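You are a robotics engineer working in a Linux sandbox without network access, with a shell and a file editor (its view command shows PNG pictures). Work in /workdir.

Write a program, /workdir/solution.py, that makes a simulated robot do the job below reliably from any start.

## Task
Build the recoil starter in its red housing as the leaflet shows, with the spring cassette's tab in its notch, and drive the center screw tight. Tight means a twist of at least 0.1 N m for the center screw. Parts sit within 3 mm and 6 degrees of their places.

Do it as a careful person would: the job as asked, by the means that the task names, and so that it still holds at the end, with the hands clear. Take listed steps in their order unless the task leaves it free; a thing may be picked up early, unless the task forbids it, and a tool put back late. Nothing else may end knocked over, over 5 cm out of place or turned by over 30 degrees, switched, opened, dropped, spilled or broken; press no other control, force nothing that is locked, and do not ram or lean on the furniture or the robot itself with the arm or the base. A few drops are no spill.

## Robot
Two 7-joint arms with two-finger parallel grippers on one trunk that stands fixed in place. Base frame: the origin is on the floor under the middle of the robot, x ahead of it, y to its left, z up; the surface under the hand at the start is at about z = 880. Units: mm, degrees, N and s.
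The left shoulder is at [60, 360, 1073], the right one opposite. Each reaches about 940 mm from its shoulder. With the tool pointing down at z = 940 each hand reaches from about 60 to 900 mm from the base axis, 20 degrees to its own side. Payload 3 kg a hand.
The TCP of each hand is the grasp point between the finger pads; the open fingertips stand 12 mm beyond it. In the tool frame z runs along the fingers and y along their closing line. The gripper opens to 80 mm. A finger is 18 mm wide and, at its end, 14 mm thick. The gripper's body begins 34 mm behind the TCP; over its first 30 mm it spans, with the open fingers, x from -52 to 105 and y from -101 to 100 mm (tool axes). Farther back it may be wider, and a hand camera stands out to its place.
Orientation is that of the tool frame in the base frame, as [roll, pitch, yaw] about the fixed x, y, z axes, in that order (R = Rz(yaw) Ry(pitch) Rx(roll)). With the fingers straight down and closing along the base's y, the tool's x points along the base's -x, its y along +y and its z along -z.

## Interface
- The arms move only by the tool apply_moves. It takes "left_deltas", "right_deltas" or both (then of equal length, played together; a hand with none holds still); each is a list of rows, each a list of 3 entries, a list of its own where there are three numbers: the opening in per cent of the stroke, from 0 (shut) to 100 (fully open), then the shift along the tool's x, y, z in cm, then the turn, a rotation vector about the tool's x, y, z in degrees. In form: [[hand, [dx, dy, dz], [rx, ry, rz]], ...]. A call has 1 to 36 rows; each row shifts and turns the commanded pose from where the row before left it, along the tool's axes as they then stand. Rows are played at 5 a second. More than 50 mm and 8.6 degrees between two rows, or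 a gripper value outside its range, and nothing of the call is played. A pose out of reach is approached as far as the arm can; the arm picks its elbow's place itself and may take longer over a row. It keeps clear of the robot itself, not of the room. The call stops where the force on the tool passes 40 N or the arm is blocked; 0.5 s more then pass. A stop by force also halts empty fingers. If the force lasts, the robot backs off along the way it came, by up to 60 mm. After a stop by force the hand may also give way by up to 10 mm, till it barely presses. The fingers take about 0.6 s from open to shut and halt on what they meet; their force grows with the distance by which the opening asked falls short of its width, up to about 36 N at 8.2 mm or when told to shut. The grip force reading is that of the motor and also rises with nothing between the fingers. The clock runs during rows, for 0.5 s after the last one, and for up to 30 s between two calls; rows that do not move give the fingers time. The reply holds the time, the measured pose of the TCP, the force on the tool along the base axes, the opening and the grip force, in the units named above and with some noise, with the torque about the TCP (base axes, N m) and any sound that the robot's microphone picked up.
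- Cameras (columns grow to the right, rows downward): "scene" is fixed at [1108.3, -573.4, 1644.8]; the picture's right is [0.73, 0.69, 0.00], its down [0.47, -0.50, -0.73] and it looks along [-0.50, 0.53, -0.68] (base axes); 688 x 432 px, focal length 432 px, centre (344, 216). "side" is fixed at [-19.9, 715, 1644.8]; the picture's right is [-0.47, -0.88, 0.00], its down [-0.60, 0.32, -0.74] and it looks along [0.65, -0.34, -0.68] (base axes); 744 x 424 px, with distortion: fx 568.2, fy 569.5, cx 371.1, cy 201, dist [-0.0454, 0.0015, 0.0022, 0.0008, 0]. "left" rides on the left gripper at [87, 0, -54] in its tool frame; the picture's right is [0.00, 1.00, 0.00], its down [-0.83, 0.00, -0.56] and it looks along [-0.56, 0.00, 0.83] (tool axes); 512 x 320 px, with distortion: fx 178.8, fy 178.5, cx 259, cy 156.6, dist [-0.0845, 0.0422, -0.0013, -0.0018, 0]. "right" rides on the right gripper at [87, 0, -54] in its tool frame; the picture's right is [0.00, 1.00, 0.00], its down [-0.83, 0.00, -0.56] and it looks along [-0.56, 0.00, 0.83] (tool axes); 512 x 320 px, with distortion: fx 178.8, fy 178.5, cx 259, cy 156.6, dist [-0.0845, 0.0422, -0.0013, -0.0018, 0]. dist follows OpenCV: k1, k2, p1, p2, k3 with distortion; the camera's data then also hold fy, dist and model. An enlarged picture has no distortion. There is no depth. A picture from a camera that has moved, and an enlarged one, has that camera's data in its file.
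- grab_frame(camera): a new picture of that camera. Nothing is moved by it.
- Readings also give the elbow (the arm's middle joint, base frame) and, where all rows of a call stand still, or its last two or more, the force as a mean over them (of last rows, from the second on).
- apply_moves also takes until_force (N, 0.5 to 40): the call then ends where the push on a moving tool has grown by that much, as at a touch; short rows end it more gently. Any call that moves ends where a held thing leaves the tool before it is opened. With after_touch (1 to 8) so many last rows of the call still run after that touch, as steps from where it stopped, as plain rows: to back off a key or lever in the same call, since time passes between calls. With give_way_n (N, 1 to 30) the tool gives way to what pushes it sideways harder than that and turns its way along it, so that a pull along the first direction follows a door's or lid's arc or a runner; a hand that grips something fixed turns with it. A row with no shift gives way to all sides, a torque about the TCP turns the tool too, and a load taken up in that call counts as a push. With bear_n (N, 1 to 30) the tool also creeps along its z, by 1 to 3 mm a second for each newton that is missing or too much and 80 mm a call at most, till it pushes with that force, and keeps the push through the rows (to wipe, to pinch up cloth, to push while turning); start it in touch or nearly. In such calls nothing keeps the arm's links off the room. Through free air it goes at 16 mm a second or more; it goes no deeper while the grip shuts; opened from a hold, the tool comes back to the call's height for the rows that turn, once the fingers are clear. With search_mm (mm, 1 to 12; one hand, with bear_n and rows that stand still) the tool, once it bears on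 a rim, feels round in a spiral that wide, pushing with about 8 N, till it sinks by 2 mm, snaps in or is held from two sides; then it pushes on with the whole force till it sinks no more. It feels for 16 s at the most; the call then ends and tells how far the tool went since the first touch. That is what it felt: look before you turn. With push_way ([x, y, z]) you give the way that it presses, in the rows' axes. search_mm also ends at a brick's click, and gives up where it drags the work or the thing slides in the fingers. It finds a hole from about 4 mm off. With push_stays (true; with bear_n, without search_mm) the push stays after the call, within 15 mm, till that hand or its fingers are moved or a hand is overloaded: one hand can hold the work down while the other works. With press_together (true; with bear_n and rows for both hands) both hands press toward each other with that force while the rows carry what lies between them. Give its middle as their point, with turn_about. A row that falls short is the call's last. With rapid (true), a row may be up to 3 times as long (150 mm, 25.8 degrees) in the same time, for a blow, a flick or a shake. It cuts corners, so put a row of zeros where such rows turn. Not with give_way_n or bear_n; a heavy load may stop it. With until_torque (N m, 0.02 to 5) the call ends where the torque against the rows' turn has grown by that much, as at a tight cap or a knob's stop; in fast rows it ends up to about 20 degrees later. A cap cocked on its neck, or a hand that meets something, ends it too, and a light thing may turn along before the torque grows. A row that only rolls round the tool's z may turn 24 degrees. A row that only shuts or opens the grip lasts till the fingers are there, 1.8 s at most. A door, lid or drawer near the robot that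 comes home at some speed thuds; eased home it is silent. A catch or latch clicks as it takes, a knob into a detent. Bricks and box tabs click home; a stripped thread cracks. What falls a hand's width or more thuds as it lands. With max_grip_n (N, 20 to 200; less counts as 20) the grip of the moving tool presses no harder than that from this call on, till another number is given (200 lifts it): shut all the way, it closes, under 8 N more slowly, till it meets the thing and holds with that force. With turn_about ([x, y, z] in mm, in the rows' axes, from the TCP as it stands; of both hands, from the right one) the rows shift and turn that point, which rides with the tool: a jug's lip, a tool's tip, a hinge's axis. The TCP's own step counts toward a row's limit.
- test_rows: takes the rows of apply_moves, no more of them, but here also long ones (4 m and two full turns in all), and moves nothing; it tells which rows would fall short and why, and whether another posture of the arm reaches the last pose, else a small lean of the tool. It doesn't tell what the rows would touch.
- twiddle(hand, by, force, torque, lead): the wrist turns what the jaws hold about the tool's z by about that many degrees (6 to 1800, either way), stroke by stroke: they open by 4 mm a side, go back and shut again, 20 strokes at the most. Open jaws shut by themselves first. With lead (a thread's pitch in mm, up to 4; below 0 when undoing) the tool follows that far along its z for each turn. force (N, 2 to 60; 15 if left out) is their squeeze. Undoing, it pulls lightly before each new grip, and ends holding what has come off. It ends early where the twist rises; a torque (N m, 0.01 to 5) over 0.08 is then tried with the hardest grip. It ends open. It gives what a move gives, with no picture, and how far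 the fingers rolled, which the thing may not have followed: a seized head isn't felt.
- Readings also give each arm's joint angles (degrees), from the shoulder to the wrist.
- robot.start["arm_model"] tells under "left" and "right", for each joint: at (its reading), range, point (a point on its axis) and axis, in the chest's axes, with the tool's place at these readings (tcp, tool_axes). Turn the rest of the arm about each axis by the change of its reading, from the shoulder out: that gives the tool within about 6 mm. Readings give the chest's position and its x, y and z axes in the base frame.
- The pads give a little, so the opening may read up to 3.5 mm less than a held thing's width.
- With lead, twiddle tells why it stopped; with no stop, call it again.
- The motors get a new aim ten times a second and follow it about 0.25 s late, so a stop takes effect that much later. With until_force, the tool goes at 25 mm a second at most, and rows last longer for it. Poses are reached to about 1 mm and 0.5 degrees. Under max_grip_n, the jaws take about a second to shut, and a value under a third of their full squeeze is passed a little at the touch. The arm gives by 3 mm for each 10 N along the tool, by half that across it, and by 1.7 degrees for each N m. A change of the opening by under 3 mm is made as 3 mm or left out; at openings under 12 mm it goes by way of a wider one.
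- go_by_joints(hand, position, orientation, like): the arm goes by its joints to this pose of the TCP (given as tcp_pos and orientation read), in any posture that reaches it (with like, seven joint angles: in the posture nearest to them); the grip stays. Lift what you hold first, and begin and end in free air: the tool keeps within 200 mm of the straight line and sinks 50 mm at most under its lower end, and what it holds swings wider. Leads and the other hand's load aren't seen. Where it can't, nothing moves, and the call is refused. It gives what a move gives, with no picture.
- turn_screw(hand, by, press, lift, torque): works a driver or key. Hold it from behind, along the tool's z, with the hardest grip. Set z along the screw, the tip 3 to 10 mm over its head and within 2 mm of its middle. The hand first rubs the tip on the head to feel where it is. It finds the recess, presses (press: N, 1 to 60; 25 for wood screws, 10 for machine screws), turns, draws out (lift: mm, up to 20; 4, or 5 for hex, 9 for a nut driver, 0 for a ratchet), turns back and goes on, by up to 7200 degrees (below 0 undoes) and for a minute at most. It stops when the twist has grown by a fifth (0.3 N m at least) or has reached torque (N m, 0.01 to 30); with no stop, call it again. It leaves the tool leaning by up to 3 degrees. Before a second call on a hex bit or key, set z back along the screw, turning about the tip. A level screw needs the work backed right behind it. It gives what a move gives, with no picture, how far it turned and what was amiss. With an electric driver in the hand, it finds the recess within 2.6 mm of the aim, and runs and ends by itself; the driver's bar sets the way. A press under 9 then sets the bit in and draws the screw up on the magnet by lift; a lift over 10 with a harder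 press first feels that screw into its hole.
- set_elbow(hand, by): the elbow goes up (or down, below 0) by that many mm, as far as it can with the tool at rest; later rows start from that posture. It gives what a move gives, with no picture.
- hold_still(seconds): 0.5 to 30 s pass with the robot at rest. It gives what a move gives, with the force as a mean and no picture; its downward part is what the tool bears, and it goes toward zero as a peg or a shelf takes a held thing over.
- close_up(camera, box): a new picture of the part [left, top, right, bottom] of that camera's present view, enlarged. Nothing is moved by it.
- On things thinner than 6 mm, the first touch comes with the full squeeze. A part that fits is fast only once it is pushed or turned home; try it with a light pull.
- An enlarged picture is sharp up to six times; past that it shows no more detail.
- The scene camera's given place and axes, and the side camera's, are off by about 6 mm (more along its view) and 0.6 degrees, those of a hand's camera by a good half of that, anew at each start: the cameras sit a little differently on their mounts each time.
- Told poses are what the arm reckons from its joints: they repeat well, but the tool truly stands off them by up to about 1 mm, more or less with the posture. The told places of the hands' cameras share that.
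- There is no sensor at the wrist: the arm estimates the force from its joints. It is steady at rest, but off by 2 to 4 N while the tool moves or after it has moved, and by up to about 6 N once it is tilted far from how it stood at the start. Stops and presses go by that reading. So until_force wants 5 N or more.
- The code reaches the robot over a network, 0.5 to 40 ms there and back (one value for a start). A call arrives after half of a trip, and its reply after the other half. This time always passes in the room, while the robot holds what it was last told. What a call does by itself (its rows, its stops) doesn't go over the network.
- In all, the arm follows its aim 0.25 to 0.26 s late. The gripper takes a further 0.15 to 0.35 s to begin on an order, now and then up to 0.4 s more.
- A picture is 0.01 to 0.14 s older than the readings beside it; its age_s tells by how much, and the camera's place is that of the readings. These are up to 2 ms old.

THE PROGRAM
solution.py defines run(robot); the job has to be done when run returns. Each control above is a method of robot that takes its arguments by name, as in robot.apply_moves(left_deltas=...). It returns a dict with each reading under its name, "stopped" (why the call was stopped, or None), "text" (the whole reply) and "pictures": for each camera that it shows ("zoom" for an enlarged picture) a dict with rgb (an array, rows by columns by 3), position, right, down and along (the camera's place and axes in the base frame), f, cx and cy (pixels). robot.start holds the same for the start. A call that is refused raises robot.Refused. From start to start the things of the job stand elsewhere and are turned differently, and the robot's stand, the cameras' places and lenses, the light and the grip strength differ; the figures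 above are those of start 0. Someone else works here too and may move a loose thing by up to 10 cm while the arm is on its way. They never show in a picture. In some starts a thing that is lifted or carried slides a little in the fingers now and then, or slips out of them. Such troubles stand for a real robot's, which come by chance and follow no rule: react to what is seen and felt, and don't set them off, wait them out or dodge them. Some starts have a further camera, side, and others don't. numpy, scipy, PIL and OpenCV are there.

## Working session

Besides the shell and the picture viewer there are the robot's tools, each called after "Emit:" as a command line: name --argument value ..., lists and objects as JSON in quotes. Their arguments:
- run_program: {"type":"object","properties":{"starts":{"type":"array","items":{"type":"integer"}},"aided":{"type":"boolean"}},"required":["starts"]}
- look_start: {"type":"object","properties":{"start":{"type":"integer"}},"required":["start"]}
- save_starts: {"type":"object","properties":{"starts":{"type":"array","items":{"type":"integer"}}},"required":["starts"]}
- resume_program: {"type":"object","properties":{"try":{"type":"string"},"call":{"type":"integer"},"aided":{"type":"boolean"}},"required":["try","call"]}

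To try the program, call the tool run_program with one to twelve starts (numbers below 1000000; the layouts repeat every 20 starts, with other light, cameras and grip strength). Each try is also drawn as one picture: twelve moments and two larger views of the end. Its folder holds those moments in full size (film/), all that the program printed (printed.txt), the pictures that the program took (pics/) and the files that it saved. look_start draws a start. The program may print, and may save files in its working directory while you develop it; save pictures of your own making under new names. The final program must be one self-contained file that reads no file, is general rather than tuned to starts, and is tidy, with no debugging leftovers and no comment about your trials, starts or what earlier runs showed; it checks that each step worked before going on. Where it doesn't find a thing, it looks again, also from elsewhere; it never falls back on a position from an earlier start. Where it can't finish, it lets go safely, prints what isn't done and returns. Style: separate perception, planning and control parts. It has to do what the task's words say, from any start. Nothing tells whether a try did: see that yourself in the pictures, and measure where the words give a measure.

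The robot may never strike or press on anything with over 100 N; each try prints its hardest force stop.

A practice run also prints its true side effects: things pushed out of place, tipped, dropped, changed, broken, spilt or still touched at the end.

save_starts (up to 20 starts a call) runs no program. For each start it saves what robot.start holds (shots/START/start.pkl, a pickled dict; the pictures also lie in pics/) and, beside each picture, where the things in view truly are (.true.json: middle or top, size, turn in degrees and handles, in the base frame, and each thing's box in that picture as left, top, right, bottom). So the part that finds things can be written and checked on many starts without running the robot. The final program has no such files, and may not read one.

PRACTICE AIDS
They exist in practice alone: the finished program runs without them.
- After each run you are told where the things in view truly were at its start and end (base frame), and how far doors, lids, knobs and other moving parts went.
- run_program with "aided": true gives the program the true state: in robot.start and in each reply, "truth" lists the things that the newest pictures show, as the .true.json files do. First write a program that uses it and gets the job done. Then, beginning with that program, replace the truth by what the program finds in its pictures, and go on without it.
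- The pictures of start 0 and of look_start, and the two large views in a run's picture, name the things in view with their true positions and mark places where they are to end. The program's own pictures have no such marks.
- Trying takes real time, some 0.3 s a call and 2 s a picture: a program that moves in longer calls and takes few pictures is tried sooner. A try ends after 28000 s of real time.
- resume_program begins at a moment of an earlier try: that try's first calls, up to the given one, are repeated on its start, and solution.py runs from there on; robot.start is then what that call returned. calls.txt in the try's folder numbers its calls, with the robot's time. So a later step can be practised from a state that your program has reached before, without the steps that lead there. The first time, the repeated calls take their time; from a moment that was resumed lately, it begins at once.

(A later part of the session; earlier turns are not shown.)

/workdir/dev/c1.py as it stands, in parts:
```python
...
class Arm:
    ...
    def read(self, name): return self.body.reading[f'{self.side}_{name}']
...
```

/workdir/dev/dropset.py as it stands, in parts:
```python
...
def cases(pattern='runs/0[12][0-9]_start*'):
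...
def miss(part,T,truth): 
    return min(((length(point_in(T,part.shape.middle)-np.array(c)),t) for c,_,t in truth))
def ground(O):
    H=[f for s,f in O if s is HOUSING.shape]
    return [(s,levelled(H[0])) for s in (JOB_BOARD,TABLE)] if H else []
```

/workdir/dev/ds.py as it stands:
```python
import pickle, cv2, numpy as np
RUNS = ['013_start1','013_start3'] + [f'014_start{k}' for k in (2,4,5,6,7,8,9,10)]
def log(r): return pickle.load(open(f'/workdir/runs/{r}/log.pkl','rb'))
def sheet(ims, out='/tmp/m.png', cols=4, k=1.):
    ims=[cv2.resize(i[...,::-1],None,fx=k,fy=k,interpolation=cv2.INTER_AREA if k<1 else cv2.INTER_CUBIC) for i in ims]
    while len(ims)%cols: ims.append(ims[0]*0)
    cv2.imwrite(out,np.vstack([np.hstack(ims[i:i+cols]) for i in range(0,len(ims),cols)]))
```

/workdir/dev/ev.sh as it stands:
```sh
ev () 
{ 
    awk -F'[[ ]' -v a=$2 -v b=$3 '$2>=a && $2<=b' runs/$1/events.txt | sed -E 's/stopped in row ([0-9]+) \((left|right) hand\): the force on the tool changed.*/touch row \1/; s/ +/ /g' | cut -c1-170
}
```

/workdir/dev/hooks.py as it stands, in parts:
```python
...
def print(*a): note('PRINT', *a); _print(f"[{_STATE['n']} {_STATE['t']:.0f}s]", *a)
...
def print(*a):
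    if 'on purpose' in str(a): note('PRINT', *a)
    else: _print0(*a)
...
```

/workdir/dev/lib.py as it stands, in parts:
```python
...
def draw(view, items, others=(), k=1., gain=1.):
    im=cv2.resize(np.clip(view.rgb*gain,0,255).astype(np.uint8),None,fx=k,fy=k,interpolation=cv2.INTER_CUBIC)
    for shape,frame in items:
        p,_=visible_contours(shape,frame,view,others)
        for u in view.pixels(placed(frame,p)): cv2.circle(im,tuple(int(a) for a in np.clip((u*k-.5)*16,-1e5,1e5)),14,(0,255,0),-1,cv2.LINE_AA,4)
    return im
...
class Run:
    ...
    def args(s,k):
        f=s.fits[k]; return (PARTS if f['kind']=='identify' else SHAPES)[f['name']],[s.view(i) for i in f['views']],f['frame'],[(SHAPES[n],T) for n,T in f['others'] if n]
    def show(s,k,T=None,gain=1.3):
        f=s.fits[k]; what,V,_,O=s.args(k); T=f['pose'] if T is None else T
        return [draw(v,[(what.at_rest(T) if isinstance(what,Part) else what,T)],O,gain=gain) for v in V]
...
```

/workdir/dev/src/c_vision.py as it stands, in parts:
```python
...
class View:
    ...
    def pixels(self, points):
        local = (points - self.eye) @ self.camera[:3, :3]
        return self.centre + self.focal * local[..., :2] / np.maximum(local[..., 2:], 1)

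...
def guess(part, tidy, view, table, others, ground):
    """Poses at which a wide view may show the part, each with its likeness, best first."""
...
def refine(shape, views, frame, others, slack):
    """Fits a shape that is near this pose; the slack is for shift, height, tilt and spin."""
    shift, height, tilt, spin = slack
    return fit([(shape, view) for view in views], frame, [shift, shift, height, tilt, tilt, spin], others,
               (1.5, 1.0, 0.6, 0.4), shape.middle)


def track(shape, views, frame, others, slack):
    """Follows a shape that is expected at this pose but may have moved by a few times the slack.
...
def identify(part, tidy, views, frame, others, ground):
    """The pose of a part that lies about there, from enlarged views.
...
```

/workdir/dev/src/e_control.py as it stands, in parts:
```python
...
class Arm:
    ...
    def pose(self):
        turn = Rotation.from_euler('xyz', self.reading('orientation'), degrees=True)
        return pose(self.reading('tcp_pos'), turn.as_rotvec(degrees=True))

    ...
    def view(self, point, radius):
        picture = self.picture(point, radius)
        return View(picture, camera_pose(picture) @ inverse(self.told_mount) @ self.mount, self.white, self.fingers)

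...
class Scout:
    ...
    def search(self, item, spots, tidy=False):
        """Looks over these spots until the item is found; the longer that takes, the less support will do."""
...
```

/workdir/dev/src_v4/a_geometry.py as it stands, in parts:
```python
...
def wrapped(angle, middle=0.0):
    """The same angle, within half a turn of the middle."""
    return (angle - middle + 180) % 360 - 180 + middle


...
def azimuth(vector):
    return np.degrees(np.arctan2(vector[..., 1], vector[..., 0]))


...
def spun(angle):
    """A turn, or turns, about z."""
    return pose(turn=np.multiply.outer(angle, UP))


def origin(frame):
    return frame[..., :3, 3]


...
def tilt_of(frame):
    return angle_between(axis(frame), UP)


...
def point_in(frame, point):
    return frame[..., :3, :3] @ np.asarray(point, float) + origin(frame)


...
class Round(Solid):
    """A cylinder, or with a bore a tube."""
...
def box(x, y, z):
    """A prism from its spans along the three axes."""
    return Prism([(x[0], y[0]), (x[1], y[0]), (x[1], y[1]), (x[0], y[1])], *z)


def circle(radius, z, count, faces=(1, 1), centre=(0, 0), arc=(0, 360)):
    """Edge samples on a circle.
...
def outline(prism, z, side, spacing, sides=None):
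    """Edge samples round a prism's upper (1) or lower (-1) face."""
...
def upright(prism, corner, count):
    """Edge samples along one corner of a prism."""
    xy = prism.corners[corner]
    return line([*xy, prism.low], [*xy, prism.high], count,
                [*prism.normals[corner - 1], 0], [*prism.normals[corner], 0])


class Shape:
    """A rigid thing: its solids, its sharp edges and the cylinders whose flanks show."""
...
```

```bash
cd /workdir; cat > /tmp/g3.py <<'E'
exec(open('/workdir/dev/dropset.py').read())
for i,(r,part,truth,G,F) in enumerate(cases('runs/0[123][0-9]_start*')):
    if i%2!=int(sys.argv[1]): continue
    O=r.args(F[0])[3]
    g=guess(part,False,r.view(G[0]),880,O,ground(O)); rank=[j for j,(f,s) in enumerate(g) if miss(part,f,truth)[0]<25]
    out=[]
    for k in F[:2]:
        part,views,frame,O=r.args(k); f=identify(part,False,views,frame,O,ground(O))
        out.append('%d/%d° %.2f'%(miss(part,f.pose,truth)[0],tilt_of(f.pose),f.support))
    print(r.name[1:3]+'_'+r.name[9:],part.name[-4:],[int(t) for _,_,t in truth],'rank',rank[:1],out,flush=True)
E
export OMP_NUM_THREADS=1; python3 /tmp/g3.py 0 > /tmp/o1 & python3 /tmp/g3.py 1 > /tmp/o2; wait; cat /tmp/o1 /tmp/o2 | sort -k2,2 | tr -d "'"
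```

```text
22_26 crew [0, 0] rank [0] [0/0° 0.79, 207/19° 0.26]
22_27 crew [78, 0] rank [2] [117/80° 0.21, 150/129° 0.21]
31_106 crew [0] rank [5] [86/56° 0.14, 16/59° 0.19]
31_106 crew [0] rank [] [81/0° 0.80]
26_100 ette [22] rank [0] [89/126° 0.11, 87/0° 0.16]
26_101 ette [0] rank [0] [2/0° 0.68]
26_101 ette [19] rank [0] [2/19° 0.56]
26_101 ette [20] rank [0] [2/20° 0.58]
26_103 ette [7] rank [0] [0/6° 0.62]
27_100 ette [7] rank [0] [1/7° 0.66]
27_100 ette [7] rank [0] [1/7° 0.68]
27_102 ette [0] rank [0] [1/0° 0.66, 117/117° 0.50]
27_102 ette [0] rank [0] [1/0° 0.68]
27_102 ette [46] rank [0] [1/44° 0.62, 83/179° 0.49]
27_103 ette [18] rank [0] [21/8° 0.37, 131/55° 0.15]
27_103 ette [4] rank [0] [1/5° 0.76]
27_103 ette [51] rank [1] [78/131° 0.21, 9/50° 0.63]
27_104 ette [0] rank [0] [1/0° 0.72]
27_104 ette [6] rank [0] [0/5° 0.61]
27_104 ette [6] rank [0] [2/0° 0.58]
31_106 iver [79] rank [2] [301/111° 0.40, 4/87° 0.70]
31_106 late [0] rank [0] [0/0° 0.70]
31_106 late [0] rank [0] [0/1° 0.71]
31_106 llar [0] rank [0] [1/0° 0.72]
31_106 llar [44] rank [0] [2/44° 0.64]
20_23 pawl [0, 54] rank [0] [1/54° 0.63, 149/0° 0.30]
20_23 pawl [90, 0] rank [] [2/89° 0.77, 2/0° 0.85]
21_24 pawl [90, 0] rank [1] [2/90° 0.74, 2/0° 0.86]
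31_106 pawl [90, 0] rank [0] [1/89° 0.74]
31_106 pawl [90, 0] rank [0] [1/90° 0.70]
26_101 reel [10] rank [0] [87/101° 0.03, 1/10° 0.72]
26_101 reel [14] rank [0] [2/13° 0.71]
26_101 reel [9] rank [0] [1/8° 0.75]
27_102 reel [15] rank [0] [1/14° 0.77]
27_102 reel [27] rank [0] [0/26° 0.70]
27_102 reel [3] rank [0] [1/2° 0.76]
27_103 reel [14] rank [0] [57/116° 0.03, 0/14° 0.56]
27_104 reel [19] rank [0] [0/19° 0.74]
27_104 reel [22] rank [0] [0/22° 0.73]
27_104 reel [27] rank [0] [1/26° 0.73]
```

```bash
cd /workdir; . dev/ev.sh; ev 031_start107 113 256 | grep -v "likeliest\|identify sup" | cut -c1-165 | head -70
```

```text
[113 254s] #403 track spring cassette close_on sup 0.08 [788.3, 272.0, 888.4, -0.1, -0.1, 54.0] d [-0.2 -0.2 -0.2 -0.1 0. -0.1] 0.1s
[113 254s] PRINT Trying again: the spring cassette is no longer where it was.
[118 258s] #424 identify spring cassette examine sup 0.29 [816.4, 282.9, 910.4, -45.5, -39.0, -1.3] d [ 27.9 10.6 21.8 -23.6 -57.3 -50.4] 5.6s
[120 265s] guess spring cassette 44 [([705.0, 247.0, 885.0], 0, 0.66), ([704.0, 247.0, 882.0], 0, 0.65), ([790.0, 183.0, 939.0], 55, 0.39)] 2.8s
[124 272s] #439 identify spring cassette examine sup 0.77 [703.3, 246.1, 888.8, -0.1, 0.1, 59.4] d [-1.3 -0.9 3.4 -0. 0.2 92. ] 3.9s
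[124 272s] DELIVERY spring cassette ('left', 56, [-0.6, 0.6, 17.5, 67.1, 162.0, -2.9], 'cost', 10.0, 'goal', [768.6, -19.7, 893.8, -0.1, -0.1, 0.0], 'twist', np.floa
[127 279s] #440 track spring cassette close_on sup 0.71 [704.3, 246.6, 888.8, 0.3, -0.0, 58.2] d [ 1. 0.5 -0. 0.4 0. -1.3] 0.2s
[133 285s] settled [ 0.1 -0. -0.3] [-0.2 -0.2 0. ]
[136 290s] grip 53.6
[137 291s] TAKEN spring cassette left [-10. 28. 22. 107. -18. 44. 35.] tilt 0.0
[141 296s] #441 track spring cassette measure_held sup 0.78 [767.1, -17.9, 948.4, -0.7, -0.0, -1.9] d [-1.9 1. 1. -0.7 0.4 -1.8] 0.3s
[141 296s] #442 track housing refit_base sup 0.92 [767.2, -19.4, 889.3, -0.0, 0.1, 0.0] d [-1.4 0.3 0.4 -0. 0.1 0. ] 0.4s
[145 300s] settled [ 0.2 -0.1 -0. ] [ 0.1 0.1 -0.2]
[146 308s] ! apply_moves ["touch row 35
[149 311s] #443 track spring cassette measure_held sup 0.79 [767.7, -19.2, 947.6, 0.1, -0.1, 0.0] d [-0.3 0.7 0.1 0.1 0.2 -0.4] 0.3s
[149 311s] #444 track housing refit_base sup 0.92 [767.9, -19.6, 889.0, -0.1, 0.1, 0.1] d [ 0.7 -0.1 -0.2 -0.1 0.1 0. ] 0.4s
[150 313s] settled [-0. 0.1 0.3] [ 0.2 -0.1 -0. ]
[151 315s] ! apply_moves ["touch row 9
[154 316s] #445 track spring cassette measure_held sup 0.79 [769.3, -20.4, 948.2, 0.0, 0.3, -0.2] d [-0.4 0. 0.2 0.4 0.1 -0.3] 0.3s
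[154 316s] #446 track housing refit_base sup 0.92 [768.0, -19.7, 889.2, -0.0, 0.1, 0.0] d [ 0.1 -0.1 0.2 -0. 0.1 -0. ] 0.4s
[159 322s] settled [-0. -0. 0.5] [-0.3 -0.1 0.1]
[160 326s] ! apply_moves ["touch row 15
[163 327s] #447 track spring cassette measure_held sup 0.78 [768.0, -19.9, 948.5, -0.2, 0.2, 0.0] d [ 0. -0.2 -0. 0.1 0. -0.1] 0.3s
[163 327s] #448 track housing refit_base sup 0.93 [767.9, -19.8, 889.3, -0.0, 0.1, 0.0] d [-0.1 -0.1 0.1 -0. 0.1 0. ] 0.4s
[166 331s] settled [ 0. -0. 0.4] [-0.2 0. -0. ]
[167 333s] ! apply_moves ["touch row 8
[170 334s] #449 track spring cassette measure_held sup 0.80 [767.9, -20.6, 948.7, -0.3, 0.2, 0.2] d [ 0.1 0.3 0.1 -0.1 0.1 0. ] 0.3s
[170 334s] #450 track housing refit_base sup 0.93 [768.1, -19.7, 889.4, -0.1, 0.1, 0.0] d [ 0.3 0.1 0.1 -0.1 0.1 0. ] 0.4s
[176 340s] settled [0.3 0.3 0.3] [ 0.2 -0.1 0.1]
[177 342s] ! apply_moves ["touch row 8
[180 344s] #451 track spring cassette measure_held sup 0.79 [768.2, -19.2, 948.8, 0.3, -0.1, 0.1] d [-0.1 -0.1 -0.1 0.2 -0.1 -0. ] 0.3s
[180 344s] #452 track housing refit_base sup 0.93 [768.0, -19.9, 889.3, -0.1, 0.1, -0.0] d [-0.1 -0.3 -0.1 -0.1 0.1 -0.1] 0.4s
[185 349s] settled [-0. 0.1 0.3] [-0.1 0. 0.1]
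[186 352s] ! apply_moves ["touch row 15
[189 354s] #453 track spring cassette measure_held sup 0.78 [767.2, -20.7, 948.3, -0.3, 0.3, 0.1] d [ 0.2 0.2 0.2 -0.1 0.2 0. ] 0.3s
[189 354s] #454 track housing refit_base sup 0.93 [768.1, -19.6, 889.1, -0.0, 0.1, 0.0] d [ 0.1 0.3 -0.1 -0. 0.1 0. ] 0.4s
[193 359s] settled [ 0.2 0.1 -0. ] [0.2 0. 0.1]
[194 361s] ! apply_moves ["touch row 9
[195 362s] PRINT Trying again: the spring cassette does not go in.
[199 369s] settled [-0.2 -0.1 -0.5] [-0. 0.1 -0.2]
[200 371s] ! apply_moves ["touch row 10
[207 378s] #475 identify spring cassette examine sup 0.81 [706.0, 246.6, 889.1, -0.0, 0.2, 61.5] d [ 1.4 -0.2 -1.2 -0.2 -0.1 3.5] 5.8s
[207 378s] DELIVERY spring cassette ('left', 56, [-0.4, 0.7, 17.5, 87.8, 152.1, -3.8], 'cost', 10.2, 'goal', [768.1, -19.6, 894.1, -0.0, 0.1, 0.0], 'twist', np.float
[210 388s] #476 track spring cassette close_on sup 0.79 [706.9, 246.8, 888.9, -0.2, -0.3, 59.7] d [ 0.9 0.2 -0.3 0.1 -0.5 -1.8] 0.2s
[212 390s] settled [-0.1 0.1 0.6] [-0.1 -0.2 -0.2]
[215 395s] grip 55.2
[216 397s] TAKEN spring cassette left [ -8. 27. 19. 107. -14. 42. 19.] tilt 0.0
[220 401s] #477 track spring cassette measure_held sup 0.78 [765.8, -17.6, 948.8, -0.2, 0.7, -2.0] d [-1.7 1.4 1.2 -0.2 0.6 -2.2] 0.3s
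[220 401s] #478 track housing refit_base sup 0.92 [767.8, -19.6, 889.1, 0.0, 0.1, 0.0] d [-0.3 0. -0. 0. 0.1 -0. ] 0.4s
[226 408s] settled [ 0.6 -0.4 -0.1] [-0. -0.2 -0.2]
[227 412s] ! apply_moves ["touch row 15
[230 413s] #479 track spring cassette measure_held sup 0.82 [768.8, -19.5, 949.3, 6.7, 3.2, 0.1] d [-0.5 1.1 0.3 6.8 3.2 0.2] 0.2s
[230 413s] #480 track housing refit_base sup 0.93 [767.8, -19.4, 889.1, 0.0, 0.2, -0.0] d [-0. 0.2 0. 0. 0.2 -0. ] 0.4s
[234 418s] settled [-0. 0.1 -0.1] [ 0.1 -0.1 -0.2]
[235 420s] ! apply_moves ["touch row 9
[238 421s] #481 track spring cassette measure_held sup 0.80 [768.7, -20.0, 948.0, 1.7, 2.7, -1.9] d [-0. -0.5 -0.2 1.6 2.6 -1.7] 0.2s
[238 421s] #482 track housing refit_base sup 0.93 [767.9, -19.8, 889.3, 0.0, 0.1, 0.0] d [ 0.1 -0.4 0.2 0. 0.1 0. ] 0.4s
[244 428s] settled [ 0.4 -0.2 0.4] [-0.2 -0.1 -0.1]
[245 435s] ! apply_moves ["touch row 36
[246 436s] INSERTED spring cassette [0. 0.7 4.2] [-1.8, -3.6, -0.9]
[253 447s] #483 track housing align sup 0.94 [769.7, -20.0, 888.8, -0.0, -0.1, -0.0] d [ 1.9 -0.3 -0.5 -0. -0.2 -0.1] 0.4s
[256 450s] #484 track housing align sup 0.94 [768.8, -19.9, 889.2, 0.0, -0.0, 0.0] d [ 0.9 -0.2 -0.1 -0. -0.1 -0. ] 0.4s
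[256 450s] #485 track spring cassette inspect sup 0.80 [767.6, -19.5, 896.2, -0.8, 3.0, 5.8] d [-0.4 -0.5 -2.3 -1.1 3. 5.6] 0.4s
[256 450s] SITS spring cassette False [-0.3, 0.2, 1.9, -0.9, 2.9, 5.8]
[256 450s] PRINT Trying again: the spring cassette does not sit in its place.
```

```bash
cd /workdir; python3 - <<'E'
import glob,re
import numpy as np
from collections import defaultdict
D=defaultdict(list)
for d in sorted(glob.glob('runs/0[123]*_start*')):
    try: L=open(d+'/events.txt').read().split('\n')
    except Exception: continue
    rows=[];
    for i,l in enumerate(L):
        if 'TAKEN' in l or 'PASSED' in l: rows=[]
        m=re.search(r'stopped in row (\d+)',l)
        if m: rows.append(int(m[1]))
        m=re.search(r'INSERTED ([a-z ]+) \[(.*?)\]',l)
        if m:
            s=[re.search(r'SITS '+m[1]+r' (\w+) \[(.*)\]',x) for x in L[i:i+12]]; s=[x for x in s if x]
            D[m[1]].append((d[5:].replace('_start','/'),rows[:],m[2].split(),s[0][1] if s else None,s[0][2] if s else None))
for k,v in D.items():
    good=[x for x in v if x[3]=='True']
    print(k,len(v),'pecks',np.bincount([max(len(x[1]),1) for x in v]),'proud',np.percentile([float(x[2][2]) for x in good],[0,10,50,90,100]))
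    for x in v:
        if x[3]=='False' or (len(x[1])>1 and k=='spring cassette'): print('    ',*x)
E
grep -c "does not go in" runs/*/events.txt | grep -v ":0"
```

```text
spring cassette 31 pecks [ 0 23  4  3  0  0  0  0  0  0  1] proud [-0.4   0.16  0.55  1.17  1.5 ]
     018/18 [35, 10, 34, 15, 35, 36, 36, 10, 6, 36] ['0.1', '0.4', '0.5'] True 0.6, 0.2, 0.3, 0.6, -1.0, 1.4
     019/20 [36] ['0.2', '0.1', '2.2'] False -0.4, 0.5, 2.3, 1.2, 3.0, -15.4
     019/20 [36, 12, 36] ['0.1', '0.3', '0.4'] None None
     020/23 [36] ['0.3', '-0.7', '2.8'] False -0.8, 0.2, 2.4, -0.3, 3.1, 4.0
     020/23 [36, 14] ['0.1', '0.2', '0.4'] True -0.7, 0.6, 0.3, 0.4, -0.6, 1.0
     022/23 [35] ['0.2', '0.1', '4.2'] False -0.5, -0.1, 2.0, -0.8, 3.5, 3.9
     022/23 [35, 30, 15] ['-0.8', '0.8', '1.1'] True -0.4, 0.7, 0.4, 0.7, -1.2, 1.2
     022/27 [11, 36] ['-0.5', '0.', '1.'] True 0.3, -0.0, 0.3, 0.2, -0.5, -0.5
     026/101 [10, 10] ['-0.3', '1.2', '-0.4'] True 0.1, 0.7, -0.2, 0.6, -0.2, 1.4
     031/106 [15, 36] ['-0.3', '0.4', '3.7'] False -0.6, 0.3, 2.0, -0.7, 3.3, 5.4
     031/107 [15, 9, 36] ['0.', '0.7', '4.2'] False -0.3, 0.2, 1.9, -0.9, 2.9, 5.8
rope reel 24 pecks [ 0 12  6  2  2  0  1  0  0  0  1] proud [-0.1  -0.04  0.6   1.66  2.  ]
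     015/0 [36, 5] ['0.4', '-0.', '0.2'] False 0.9, 1.5, 2.0, 0.4, -0.1, 7.3
friction collar 19 pecks [0 7 5 1 1 1 1 1 1 0 1] proud [-0.9  -0.5   0.1   1.22  1.4 ]
pawl 31 pecks [ 0 19  4  0  0  2  0  2  2  0  2] proud [-0.6  -0.6  -0.25  0.3   1.1 ]
     021/22 [10] ['-2.8', '0.5', '2.2'] False -3.1, 1.3, 0.0, -0.0, 0.1, -7.3
friction plate 14 pecks [0 6 2 2 0 1 0 1 1 0 1] proud [-1.2  -1.01 -0.7   0.11  1.4 ]
center screw 13 pecks [0 5 1 2 1 1 0 1 1 0 0 1] proud [-1.3  -0.66 -0.1   0.96  1.1 ]
runs/018_start14/events.txt:1
runs/018_start18/events.txt:1
runs/031_start107/events.txt:1
```

```bash
cd /workdir; cat > /tmp/a.py <<'E'
exec(open('/workdir/dev/lib.py').read())
r=Run('031_start107'); ims=[]
for k in (441,481,485): ims+=r.show(k,gain=1.1)[:2]
sheet(ims,cols=2)
E
OMP_NUM_THREADS=1 python3 /tmp/a.py
```

```text
(no output)
```

View /tmp/m.png

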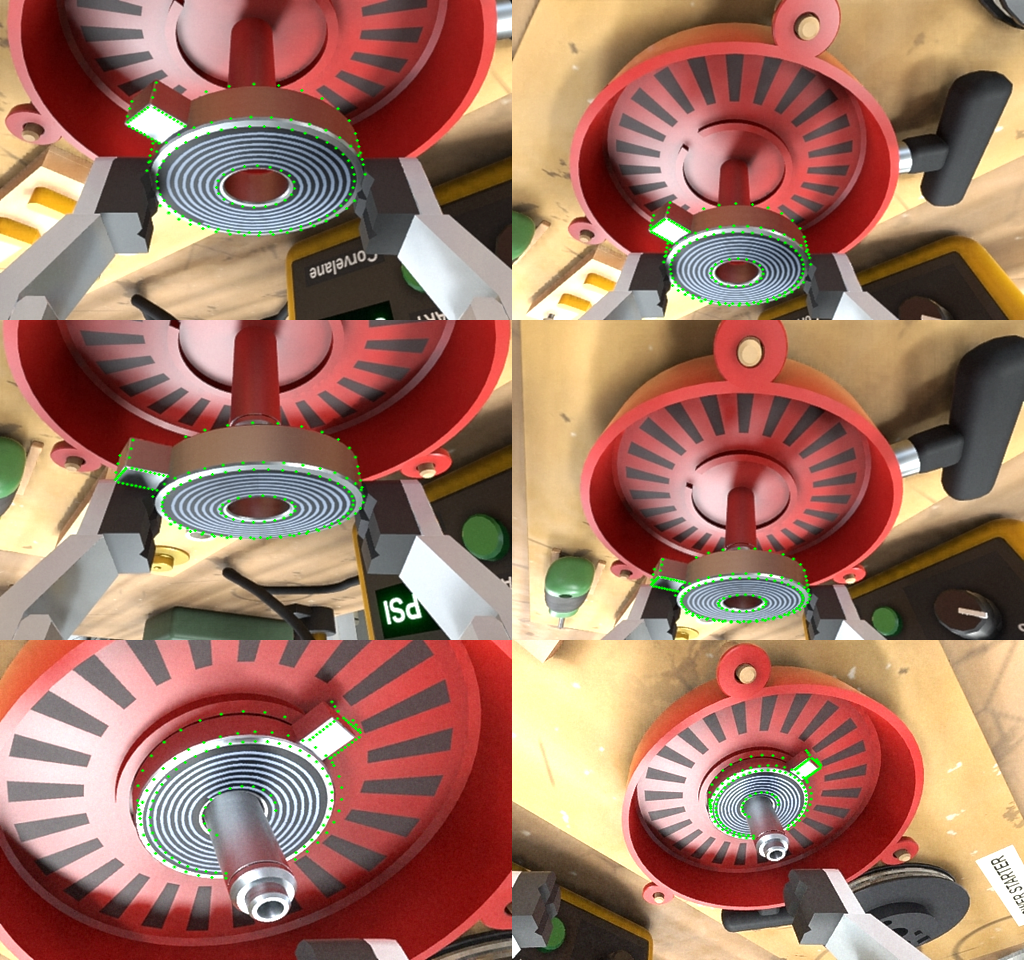

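```bash
cd /workdir; cat > /tmp/a.py <<'E'
exec(open('/workdir/dev/dropset.py').read())
for d in sorted(glob.glob('runs/0[123]*_start*')):
    try: r=Run(d[5:]); r.views[5]['tags']
    except Exception: continue
    out=[]
    for k,f in enumerate(r.fits):
        if f['name']=='spring cassette' and f['caller'] in('measure_held','inspect') and f['kind']=='track' and abs(origin(f['pose'])[1]+20)<8:
            t=[t for t in r.views[f['views'][0]]['truth'] or [] if 'cassette' in t['name']]
            if t: out.append('%s%.1f/%.1f'%('H' if f['caller'][0]=='m' else 'SEAT ',azimuth(f['pose'][:3,0]),wrapped(t[0]['yaw']+90))+(' t%.0f|'%t[0]['tilt'] if f['caller'][0]=='i' else ''))
    if out: print(r.name,' '.join(out))
print(t)
E
OMP_NUM_THREADS=1 python3 /tmp/a.py; cat dev/pecks.py | head -30
```

```text
015_start0 H-0.5/1.0 SEAT 0.4/2.0 t0|
015_start2 H-0.2/1.0 SEAT 1.7/1.0 t0|
019_start20 H0.3/-16.0 SEAT -15.3/-16.0 t4| H0.7/0.0 H-0.2/-1.0 SEAT -0.3/-1.0 t0|
019_start21 H1.2/1.0 SEAT 0.3/0.0 t0|
020_start22 H4.8/5.0 SEAT 0.3/0.0 t0|
020_start23 H-2.2/1.0 SEAT 4.1/4.0 t4| H0.4/1.0 H0.3/1.0 SEAT 1.0/1.0 t0|
021_start22 H-4.8/-5.0 SEAT 0.5/0.0 t0|
021_start23 H0.6/0.0 SEAT 0.3/0.0 t0|
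021_start24 H1.5/1.0 SEAT 0.7/0.0 t0|
021_start25 H0.5/0.0 SEAT 0.1/0.0 t0|
022_start23 H-2.1/1.0 SEAT 3.8/4.0 t4| H-0.1/0.0 H0.2/1.0 H0.5/1.0 SEAT 1.3/1.0 t0|
022_start25 H1.4/1.0 SEAT -0.0/-1.0 t0|
022_start26 H0.4/0.0 SEAT 0.4/0.0 t0|
022_start27 H-0.3/0.0 H0.1/1.0 SEAT -0.5/0.0 t0|
026_start101 H0.2/0.0 H-0.3/0.0 H-1.0/0.0 SEAT 1.5/1.0 t0|
027_start100 H0.7/-1.0 H-0.1/-2.0 H-0.7/-2.0 H-0.3/-1.0 H-0.4/-1.0 H0.1/-1.0 H-0.5/-1.0 H-2.3/-1.0 H0.2/1.0 H1.7/1.0 H-1.8/-5.0 H-1.6/-3.0 H0.7/-1.0 H-0.3/-2.0 H-0.1/-1.0 H-0.4/-1.0 H0.7/-2.0 H-1.7/-3.0 H0.0/-2.0 H-0.4/-2.0 H-0.8/-2.0
027_start102 H-0.5/1.0 SEAT 1.3/1.0 t0|
027_start103 H-0.3/1.0 SEAT 0.5/1.0 t0|
027_start104 H2.1/0.0 SEAT -1.6/-2.0 t0|
031_start106 H-2.4/2.0 H0.1/4.0 SEAT 5.3/5.0 t4| H0.1/0.0 SEAT 1.1/1.0 t0|
031_start107 H-1.9/0.0 H0.0/3.0 H-0.2/3.0 H0.0/3.0 H0.2/3.0 H0.1/3.0 H0.1/3.0 H-2.0/1.0 H0.3/3.0 H-1.9/3.0 SEAT 5.8/6.0 t4| H0.8/0.0 SEAT -0.2/-1.0 t0|
[{'name': 'spring cassette', 'centre': [764.0, -20.0, 899.0], 'size': [56.0, 66.0, 10.0], 'yaw': -91.0, 'tilt': 0, 'foot_top_z': [894.0, 904.0]}]
import sys,re
for r in sys.argv[1:]:
    out=[];cur=[];on=False
    for l in open(r+'/events.txt'):
        if 'measure_held' in l: on=True; cur.append('-'); name=l.split('track ')[1].split(' measure')[0].split()[-1]
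        m=re.search(r'stopped in row (\d+)',l)
        if m and on: cur[-1]=m[1]
        if 'INSERTED' in l or ('PRINT' in l and on):
            z=re.search(r'\[([^\]]*)\] \[',l[15:]) if 'INSERTED' in l else None
            out.append(f"{name}:{','.join(cur)}({z[1].split()[-1] if z else 'X'})"); cur=[]; on=False
    print(r[5:],' '.join(out))
```

```bash
cd /workdir; cat > /tmp/a.py <<'E'
exec(open('/workdir/dev/dropset.py').read())
ims=[]
for name,nth in (('031_start107',1),('031_start107',9),('031_start106',1),('022_start23',0),('027_start104',0),('021_start25',0)):
    r=Run(name); K=[k for k,f in enumerate(r.fits) if f['name']=='spring cassette' and f['caller']=='measure_held']
    k=K[nth]; s,V,_,O=r.args(k); T=r.fits[k]['pose']; t=[t for t in V[0].e['truth'] if 'cassette' in t['name']][0]
    for F in (T,T@spun(wrapped(t['yaw']+90)-azimuth(T[:3,0]))):
        v=V[0]; im=draw(v,[(s,F)],O,k=3,gain=1.1); c=(v.pixels(point_in(T,(-31,0,5)))*3).astype(int); c=np.clip(c,170,np.array(im.shape[1::-1])-170)
        ims.append(im[c[1]-170:c[1]+170,c[0]-170:c[0]+170].copy())
sheet(ims,cols=4)
E
OMP_NUM_THREADS=1 python3 /tmp/a.py
```

```text
(no output)
```

View /tmp/m.png

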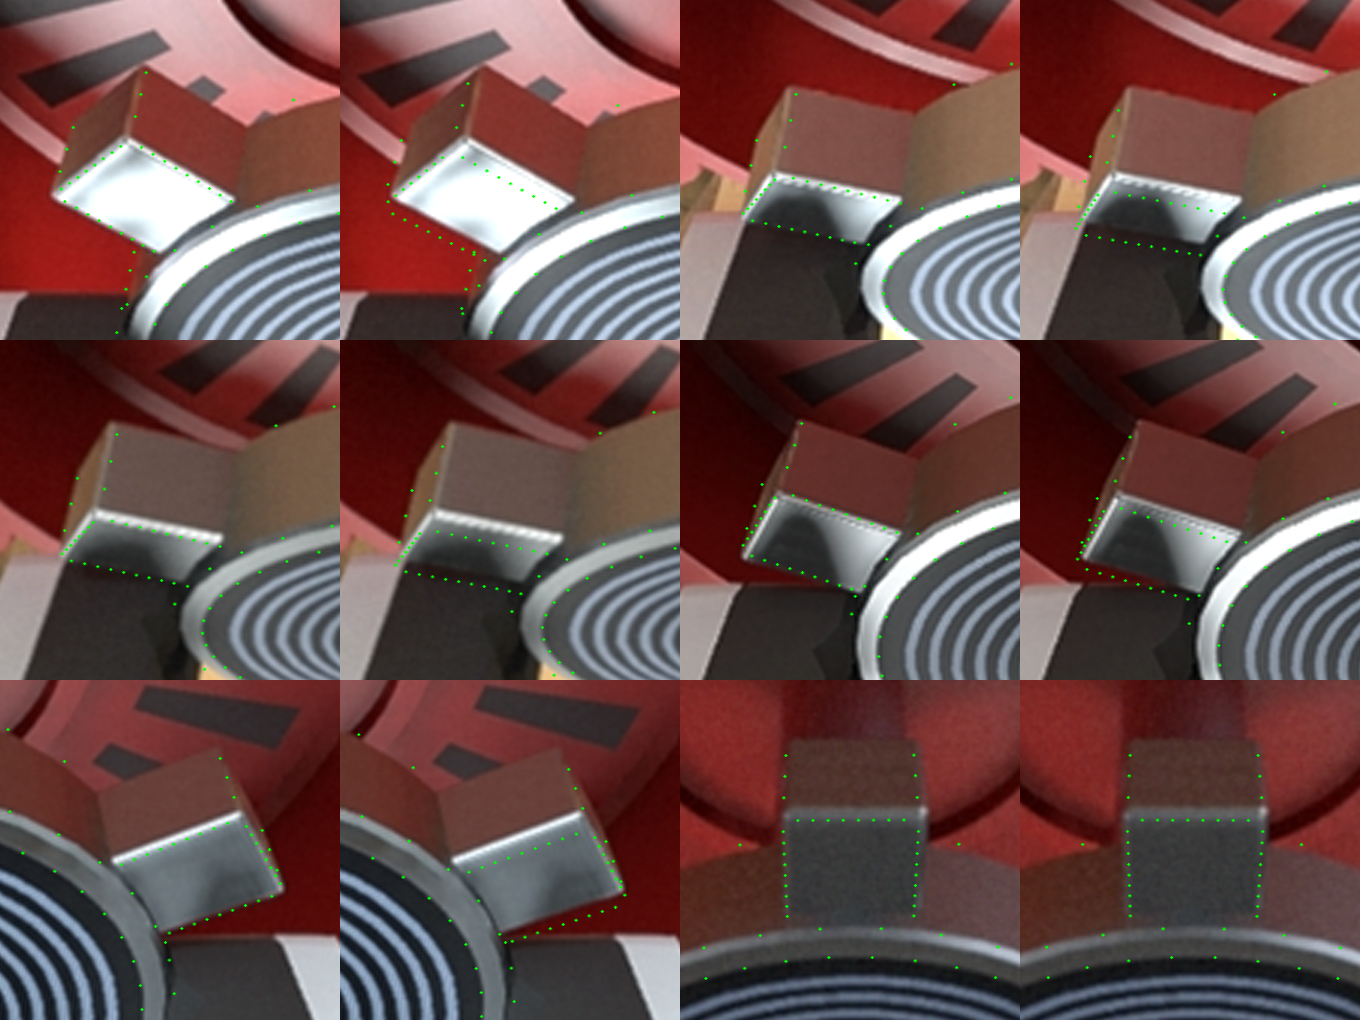

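```bash
cd /workdir; cat > /tmp/a.py <<'E'
exec(open('/workdir/dev/dropset.py').read())
C=[]
for d in sorted(glob.glob('runs/0[123]*_start*')):
    try: r=Run(d[5:]); r.views[5]['tags']
    except Exception: continue
    n=0
    for k,f in enumerate(r.fits):
        if f['name']=='spring cassette' and f['caller'] in('measure_held','inspect') and f['kind']=='track' and abs(origin(f['pose'])[1]+20)<8 and n<4:
            t=[t for t in r.views[f['views'][0]]['truth'] or [] if 'cassette' in t['name']]
            if t and abs(wrapped(t[0]['yaw']+90))<10: C.append((r.name,f['caller'][0],r.args(k),f['pose'],wrapped(t[0]['yaw']+90),f['args'][0])); n+=1
def model(tz,tw,tl,bottom,rz=9.7):
    case, tab = Round(27.9, 0, 9.4, 8.6), box((-tl, -26), (-tw, tw), (0, tz))
    edges = [circle(27.87, rz, 40), circle(27.87, 0, 30, (1, -1)), circle(25.16, 10.1, 50, (0, 1)),
             circle(10.07, 10.1, 20, (0, 1)), outline(tab, tz, 1, 1.2, (0, 2, 3)), upright(tab, 0, 3), upright(tab, 3, 3)]
    if bottom: edges.append(outline(tab,0,-1,1.2,(0,2,3)))
    return Shape([case, tab], edges, [(case, 4)])
print(len(C))
for P in eval(sys.argv[1]):
    s=model(*P); E=[];S=[]
    for n,c,(_,V,F,O),T,y,sl in C:
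        f=refine(s,V,T@spun(y-azimuth(T[:3,0])),O,(1.2,1,2,4)); E.append(azimuth(f.pose[:3,0])-y); S.append(f.support)
    E=np.array(E); h=np.array([c[1]=='m' for c in C]); print(P,'held rms %.2f max %.1f seat rms %.2f sup %.3f'%(np.sqrt(np.mean(E[h]**2)),abs(E[h]).max(),np.sqrt(np.mean(E[~h]**2)),np.mean(S)),flush=True)
E
export OMP_NUM_THREADS=1; python3 /tmp/a.py "[(z,4.55,37.7,0) for z in (8.8,8.4,8,7.6,7.2)]+[(8,w,37.7,1) for w in (4.2,4.8,5)]" >/tmp/o1 & python3 /tmp/a.py "[(z,4.55,37.7,1) for z in (8.8,8.4,8,7.6,7.2)]+[(8,4.55,l,1) for l in (37.2,38,38.3)]" > /tmp/o2; wait; cat /tmp/o1 /tmp/o2
```

```text
56
(8.8, 4.55, 37.7, 0) held rms 1.26 max 2.9 seat rms 0.99 sup 0.786
(8.4, 4.55, 37.7, 0) held rms 0.98 max 2.0 seat rms 0.87 sup 0.782
(8, 4.55, 37.7, 0) held rms 0.64 max 1.5 seat rms 0.72 sup 0.775
(7.6, 4.55, 37.7, 0) held rms 0.68 max 1.5 seat rms 0.74 sup 0.769
(7.2, 4.55, 37.7, 0) held rms 0.52 max 1.2 seat rms 0.62 sup 0.758
(8, 4.2, 37.7, 1) held rms 0.91 max 2.1 seat rms 0.88 sup 0.746
(8, 4.8, 37.7, 1) held rms 0.55 max 1.2 seat rms 0.59 sup 0.786
(8, 5, 37.7, 1) held rms 0.65 max 1.7 seat rms 0.56 sup 0.789
56
(8.8, 4.55, 37.7, 1) held rms 0.72 max 1.6 seat rms 0.79 sup 0.772
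(8.4, 4.55, 37.7, 1) held rms 0.69 max 1.9 seat rms 0.67 sup 0.779
(8, 4.55, 37.7, 1) held rms 0.53 max 1.5 seat rms 0.51 sup 0.765
(7.6, 4.55, 37.7, 1) held rms 0.55 max 1.0 seat rms 0.59 sup 0.761
(7.2, 4.55, 37.7, 1) held rms 0.55 max 1.2 seat rms 0.57 sup 0.762
(8, 4.55, 37.2, 1) held rms 0.48 max 1.3 seat rms 0.70 sup 0.776
(8, 4.55, 38, 1) held rms 0.54 max 1.4 seat rms 0.52 sup 0.759
(8, 4.55, 38.3, 1) held rms 0.56 max 1.2 seat rms 0.64 sup 0.751
```

```bash
cd /workdir; python3 - <<'E'
s=open('/tmp/a.py').read()
s=s.replace("f=refine(s,V,T@spun(y-azimuth(T[:3,0])),O,(1.2,1,2,4)); E.append","f=track(s,V,F@spun(y-azimuth(F[:3,0])+(-4,4,-2,2)[len(E)%4]),O,(1.2,1,2,float(sys.argv[2]))); E.append")
open('/tmp/b.py','w').write(s)
E
export OMP_NUM_THREADS=1; python3 /tmp/b.py "[(8.8,4.55,37.7,0),(8,4.85,37.6,1),(7.8,4.85,37.4,1),(8,5,37.6,1)]" 2 >/tmp/o1 & python3 /tmp/b.py "[(8.8,4.55,37.7,0),(8,4.85,37.6,1),(7.8,4.85,37.4,1),(8,5,37.6,1)]" 4 > /tmp/o2; wait; cat /tmp/o1 /tmp/o2; python3 dev/pecks.py runs/018_* runs/019_* runs/02[12]_* runs/03*| cut -c1-220
```

```text
56
(8.8, 4.55, 37.7, 0) held rms 2.14 max 5.6 seat rms 0.80 sup 0.794
(8, 4.85, 37.6, 1) held rms 1.17 max 5.5 seat rms 0.56 sup 0.811
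(7.8, 4.85, 37.4, 1) held rms 0.92 max 4.3 seat rms 0.40 sup 0.821
(8, 5, 37.6, 1) held rms 1.18 max 5.7 seat rms 0.26 sup 0.812
56
(8.8, 4.55, 37.7, 0) held rms 1.75 max 4.7 seat rms 0.80 sup 0.795
(8, 4.85, 37.6, 1) held rms 1.32 max 6.1 seat rms 0.27 sup 0.815
(7.8, 4.85, 37.4, 1) held rms 1.03 max 5.4 seat rms 0.34 sup 0.823
(8, 5, 37.6, 1) held rms 1.17 max 5.7 seat rms 1.04 sup 0.807
018_start13 cassette:36(0.3) reel:-(0.4) collar:-(-0.2) pawl:-(-0.2) pawl:-(-0.4) plate:-(-0.7) screw:-(-0.7)
018_start14 cassette:-(0.3) reel:-(0.4) collar:10,14,12,-,11,14,12(X) collar:14(0.1) pawl:-(-0.6) pawl:-(-0.1) plate:-(-0.8) screw:-(-0.3)
018_start15 cassette:36(0.9) reel:-(0.2) collar:14,14,12,14,10,-,14(1.4) pawl:-(-0.) pawl:-(-0.4) plate:-(-0.7) screw:-(-0.1)
018_start16 cassette:36(0.7) reel:22,-(-0.1) collar:-(0.2) pawl:-(-0.4) pawl:-(-0.6) plate:8(-0.2) screw:10(1.1)
018_start17 cassette:36(-0.1) reel:22,21,20,-(-0.1) collar:14(1.3) pawl:-(-0.) pawl:-(-0.4) plate:-(-0.8) screw:-(-0.5)
018_start18 cassette:35,10,34,15,35,36,36(X) cassette:36(0.5) reel:-(0.3) collar:-(0.5) pawl:-(-0.5) pawl:-(-0.) plate:-(-1.1) screw:10(1.)
019_start20 cassette:36(2.2) cassette:12,36(0.4)
019_start21 cassette:-(0.7)
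021_start22 cassette:-(0.6) reel:-(1.7) collar:14(-0.3) pawl:-,-(-0.2) pawl:-,10(2.2) pawl:-(1.1) plate:7,-(-0.8) screw:-,7,9(0.6)
021_start23 cassette:36(1.5) reel:-(1.8) collar:-(-0.2)
021_start24 cassette:-(0.8) reel:-(1.5) collar:-(-0.5) pawl:-,-(-0.3) pawl:-,-(0.2) plate:-(-0.7) screw:10(0.8)
021_start25 cassette:-(0.3) reel:-(0.8) collar:14(0.1)
022_start23 cassette:35(4.2) cassette:30,15,-(1.1) reel:-(0.6) collar:-(-0.) pawl:-,-(-0.5) pawl:-,-(0.) plate:8(-0.1) screw:-(-0.3)
022_start25 cassette:36(0.6) reel:21,19,20,20,22,-(1.5) collar:-(-0.5) pawl:-,-(0.7)
022_start26 cassette:-(0.4) reel:23,20,-(1.2) collar:-(-0.9) pawl:-,-(-0.3) pawl:-,-(-0.4) plate:8,-(-1.2) screw:-(0.3)
022_start27 cassette:11,36(1.) reel:-(2.) collar:-(-0.1) pawl:-,-(0.1) pawl:-,-(-0.1) plate:-(0.2)Traceback (most recent call last):
  File "/workdir/dev/pecks.py", line 4, in <module>
    for l in open(r+'/events.txt'):
             ~~~~^^^^^^^^^^^^^^^^^
FileNotFoundError: [Errno 2] No such file or directory: 'runs/030_start105/events.txt'
```

```bash
cd /workdir; cat dev/resume.py; cat dev/build.sh; cat dev/mkdrop.sh; ls runs/018_start14 | head; . dev/ev.sh; grep -n "TAKEN friction collar\|does not go in\|INSERTED friction collar" runs/018_start14/events.txt runs/018_start15/events.txt | cut -c1-150; sed -n '100,104p' runs/018_start14/calls.txt | cut -c1-300
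```

```text
def _shim(robot):
    robot.start.setdefault('arm_model', {'left': {'at': [18.69, -1.62, 4.9, 103.55, 0.19, 78.13, 23.4], 'range': [[-164.0, 164.0], [-99.0, 99.0], [-164.0, 164.0], [6.0, 174.0], [-164.0, 164.0], [-33.0, 179.0], [-209.0, 119.0]], 'point': [[60.0, 360.0, 0.0], [60.0, 360.0, 0.0], [51.5, 362.9, 315.9], [127.1, 329.9, 318.2], [487.1, 172.7, 319.5], [487.1, 172.7, 319.5], [567.6, 137.5, 212.4]], 'axis': [[0.0, 0.0, -1.0], [0.3204, 0.9473, 0.0], [0.0268, -0.0091, -0.9996], [0.4001, 0.9165, 0.0024], [-0.8969, 0.391, 0.2068], [0.3995, 0.9167, -0.0008], [0.0013, 0.0003, 1.0]], 'slides': [False, False, False, False, False, False, False], 'tcp': [567.4, 137.5, 112.4], 'tool_axes': [[-1.0, 0.0024, 0.0013], [0.0024, 1.0, -0.0003], [-0.0013, -0.0003, -1.0]]}, 'right': {'at': [1.8, -25.22, 4.46, 129.06, 1.95, 76.1, 5.28], 'range': [[-164.0, 164.0], [-99.0, 99.0], [-164.0, 164.0], [6.0, 174.0], [-164.0, 164.0], [-33.0, 179.0], [-209.0, 119.0]], 'point': [[60.0, -360.0, 0.0], [60.0, -360.0, 0.0], [-74.6, -364.2, 285.9], [-0.4, -355.5, 320.9], [390.2, -316.0, 308.7], [390.2, -316.0, 308.7], [477.8, -307.7, 201.7]], 'axis': [[0.0, 0.0, 1.0], [-0.0314, 0.9995, 0.0], [-0.4259, -0.0134, 0.9047], [-0.1016, 0.9943, -0.0331], [0.9665, 0.0908, -0.2402], [-0.0935, 0.9956, 0.0], [0.0, 0.0, -1.0]], 'slides': [False, False, False, False, False, False, False], 'tcp': [477.8, -307.8, 101.7], 'tool_axes': [[-1.0, -0.0015, 0.0], [-0.0015, 1.0, 0.0], [0.0, 0.0, -1.0]]}})
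    robot.start.setdefault('pictures', {})
    for c in ('left', 'right', 'scene'):
        if c not in robot.start['pictures']: robot.start['pictures'][c] = robot.grab_frame(camera=c)['pictures'][c]
_hooked = run
def run(robot):
    _shim(robot); _hooked(robot)
#!/bin/bash
# usage: build.sh [hook files...]
cd /workdir; cat dev/src/[a-z]_*.py "$@" > solution.py; python -c "import ast;ast.parse(open('solution.py').read())" && wc -l solution.py
#!/bin/bash
# usage: mkdrop.sh "{'rope reel':3}" reel
cd /workdir; sed "s/{DROPS}/$1/; s/{LAST}/'$2'/" dev/drops.py > /tmp/x.py; dev/build.sh dev/hooks.py /tmp/x.py
calls.txt
events.txt
film
film.png
log.pkl
pics
printed.txt
solution.py
runs/018_start14/events.txt:113:[209 292s] PRINT Trying again: the friction collar does not go in.
runs/018_start14/events.txt:127:[245 339s] INSERTED friction collar [ 0.4 -0.1  0.1] [-1.9, 1.9, 3.9]
runs/018_start15/events.txt:126:[227 309s] INSERTED friction collar [-0.  -0.6  1.4] [1.6, 2.5, 1.4]
100 154.8 s apply_moves
101 157.7 s apply_moves
102 157.8 s close_up
103 159.5 s apply_moves
104 159.5 s close_up
```

```bash
cd /workdir; . dev/ev.sh; ev 018_start14 140 250 | grep -v "identify" | cut -c1-150 | sed -n '1,52p'
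```

```text
[142 214s] plan friction collar ('right', [0.0, 0.0, 14.5, 0.0, 180.0, 0.0], 1.8, 'twist', np.float64(11.0), np.float64(26.0)) 2.0s
[145 219s] #49 track friction collar take sup 0.84 [839.2, -209.8, 889.9, -0.1, -0.1, 0.0] d [ 0.3 0. -0.4 0. -0.1 0. ] 0.1s
[147 221s] settled [0.2 0. 0.2] [ 0.1 0.1 -0. ]
[150 226s] grip 22.2
[155 231s] #50 track friction collar measure_held sup 0.69 [770.9, -20.9, 947.2, -0.9, 1.2, 0.0] d [ 2.3 -0.7 -0.6 -0.9 1.2 0. ] 0.2s
[155 231s] #51 track housing refit_base sup 0.89 [769.8, -19.6, 890.1, 0.0, -0.4, 0.1] d [ 1. -0. 1.4 0. -0.4 -0. ] 0.3s
[161 237s] settled [-0.2 0.4 -0.1] [-0.1 -0.5 0. ]
[162 240s] ! apply_moves ["touch row 10
[165 241s] #52 track friction collar measure_held sup 0.90 [767.9, -19.4, 950.4, 3.1, -1.5, 0.0] d [-1.9 0.5 1.1 3. -1.4 0. ] 0.2s
[165 241s] #53 track housing refit_base sup 0.92 [769.8, -19.8, 889.6, 0.0, -0.2, 0.1] d [ 0. -0.3 -0.4 0. -0.2 0. ] 0.3s
[169 245s] settled [-0.1 0.1 -0.3] [0.2 0.1 0.1]
[170 249s] ! apply_moves ["touch row 14
[173 250s] #54 track friction collar measure_held sup 0.88 [769.8, -19.5, 948.6, -0.2, 0.3, -0.4] d [-0.5 -0. 0.3 -0.3 0.3 0. ] 0.2s
[173 250s] #55 track housing refit_base sup 0.93 [769.6, -19.9, 889.6, -0.0, -0.3, 0.1] d [-0.2 -0. -0. -0. -0.3 -0.1] 0.3s
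[179 256s] settled [0.2 0.3 0. ] [-0.3 -0.1 -0. ]
[180 259s] ! apply_moves ["touch row 12
[183 261s] #56 track friction collar measure_held sup 0.87 [769.6, -18.9, 949.3, 0.1, -0.1, -0.9] d [ 0.4 0.3 0.4 -0. 0. 0. ] 0.2s
[183 261s] #57 track housing refit_base sup 0.94 [769.9, -19.6, 890.0, -0.0, -0.3, 0.1] d [ 0.2 0.2 0.4 -0. -0.3 0. ] 0.3s
[184 262s] settled [-0.1 -0. -0. ] [0.1 0.3 0. ]
[188 267s] #58 track friction collar measure_held sup 0.89 [769.1, -21.3, 949.4, 0.0, -0.0, -0.9] d [-0.3 -0.2 -0.1 -0.1 0. -0. ] 0.2s
[188 267s] #59 track housing refit_base sup 0.92 [769.2, -20.2, 889.7, -0.0, -0.2, -0.0] d [-0.7 -0.6 -0.3 -0. -0.2 -0.1] 0.3s
[192 271s] settled [ 0.2 -0.1 0.2] [0. 0.2 0. ]
[193 274s] ! apply_moves ["touch row 11
[196 276s] #60 track friction collar measure_held sup 0.88 [769.8, -19.2, 949.0, -0.5, 1.1, -0.9] d [-0.1 -0.2 0.1 -0.5 1.1 0. ] 0.2s
[196 276s] #61 track housing refit_base sup 0.93 [769.4, -20.2, 889.7, -0.0, -0.3, -0.1] d [ 0.3 -0.1 0. -0. -0.3 -0. ] 0.3s
[199 279s] settled [0.1 0.2 0.1] [0. 0.1 0.1]
[200 282s] ! apply_moves ["touch row 14
[203 284s] #62 track friction collar measure_held sup 0.86 [767.5, -20.1, 947.9, -0.5, -0.3, -1.2] d [-0.2 0.4 -0.1 -0.1 -0.1 0. ] 0.2s
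[203 284s] #63 track housing refit_base sup 0.92 [768.9, -20.1, 889.9, -0.0, -0.3, -0.1] d [-0.5 0.2 0.1 -0. -0.3 0. ] 0.3s
[207 288s] settled [-0.1 0.1 -0.5] [ 0.2 -0.1 0. ]
[208 291s] ! apply_moves ["touch row 12
[209 292s] PRINT Trying again: the friction collar does not go in.
[217 302s] settled [ 0.3 -0. -0.2] [-0. 0. -0.2]
[218 305s] ! apply_moves ["touch row 10
[225 312s] plan friction collar ('right', [0.0, 0.0, 14.5, 0.0, 180.0, 0.0], 1.8, 'twist', np.float64(11.0), np.float64(26.0)) 2.0s
[228 317s] #67 track friction collar take sup 0.86 [839.6, -210.2, 890.0, -0.0, -0.1, 0.0] d [ 0.1 0.2 -0.3 0. -0.1 0. ] 0.1s
[231 320s] settled [ 0.1 0.2 -0.3] [ 0.2 -0. -0.1]
[234 325s] grip 21.8
[239 330s] #68 track friction collar measure_held sup 0.86 [769.6, -20.5, 950.0, 0.2, -0.6, 0.0] d [ 0. 0.1 0.2 0.3 -0.4 0. ] 0.2s
[239 330s] #69 track housing refit_base sup 0.87 [768.9, -20.1, 889.8, 0.0, -0.3, -0.1] d [-0.1 -0.1 -0. 0. -0.3 -0.1] 0.3s
[244 335s] settled [-0. -0.2 -0.5] [-0.1 0.1 0. ]
[245 339s] ! apply_moves ["touch row 14
[245 339s] INSERTED friction collar [ 0.4 -0.1 0.1] [-1.9, 1.9, 3.9]
```

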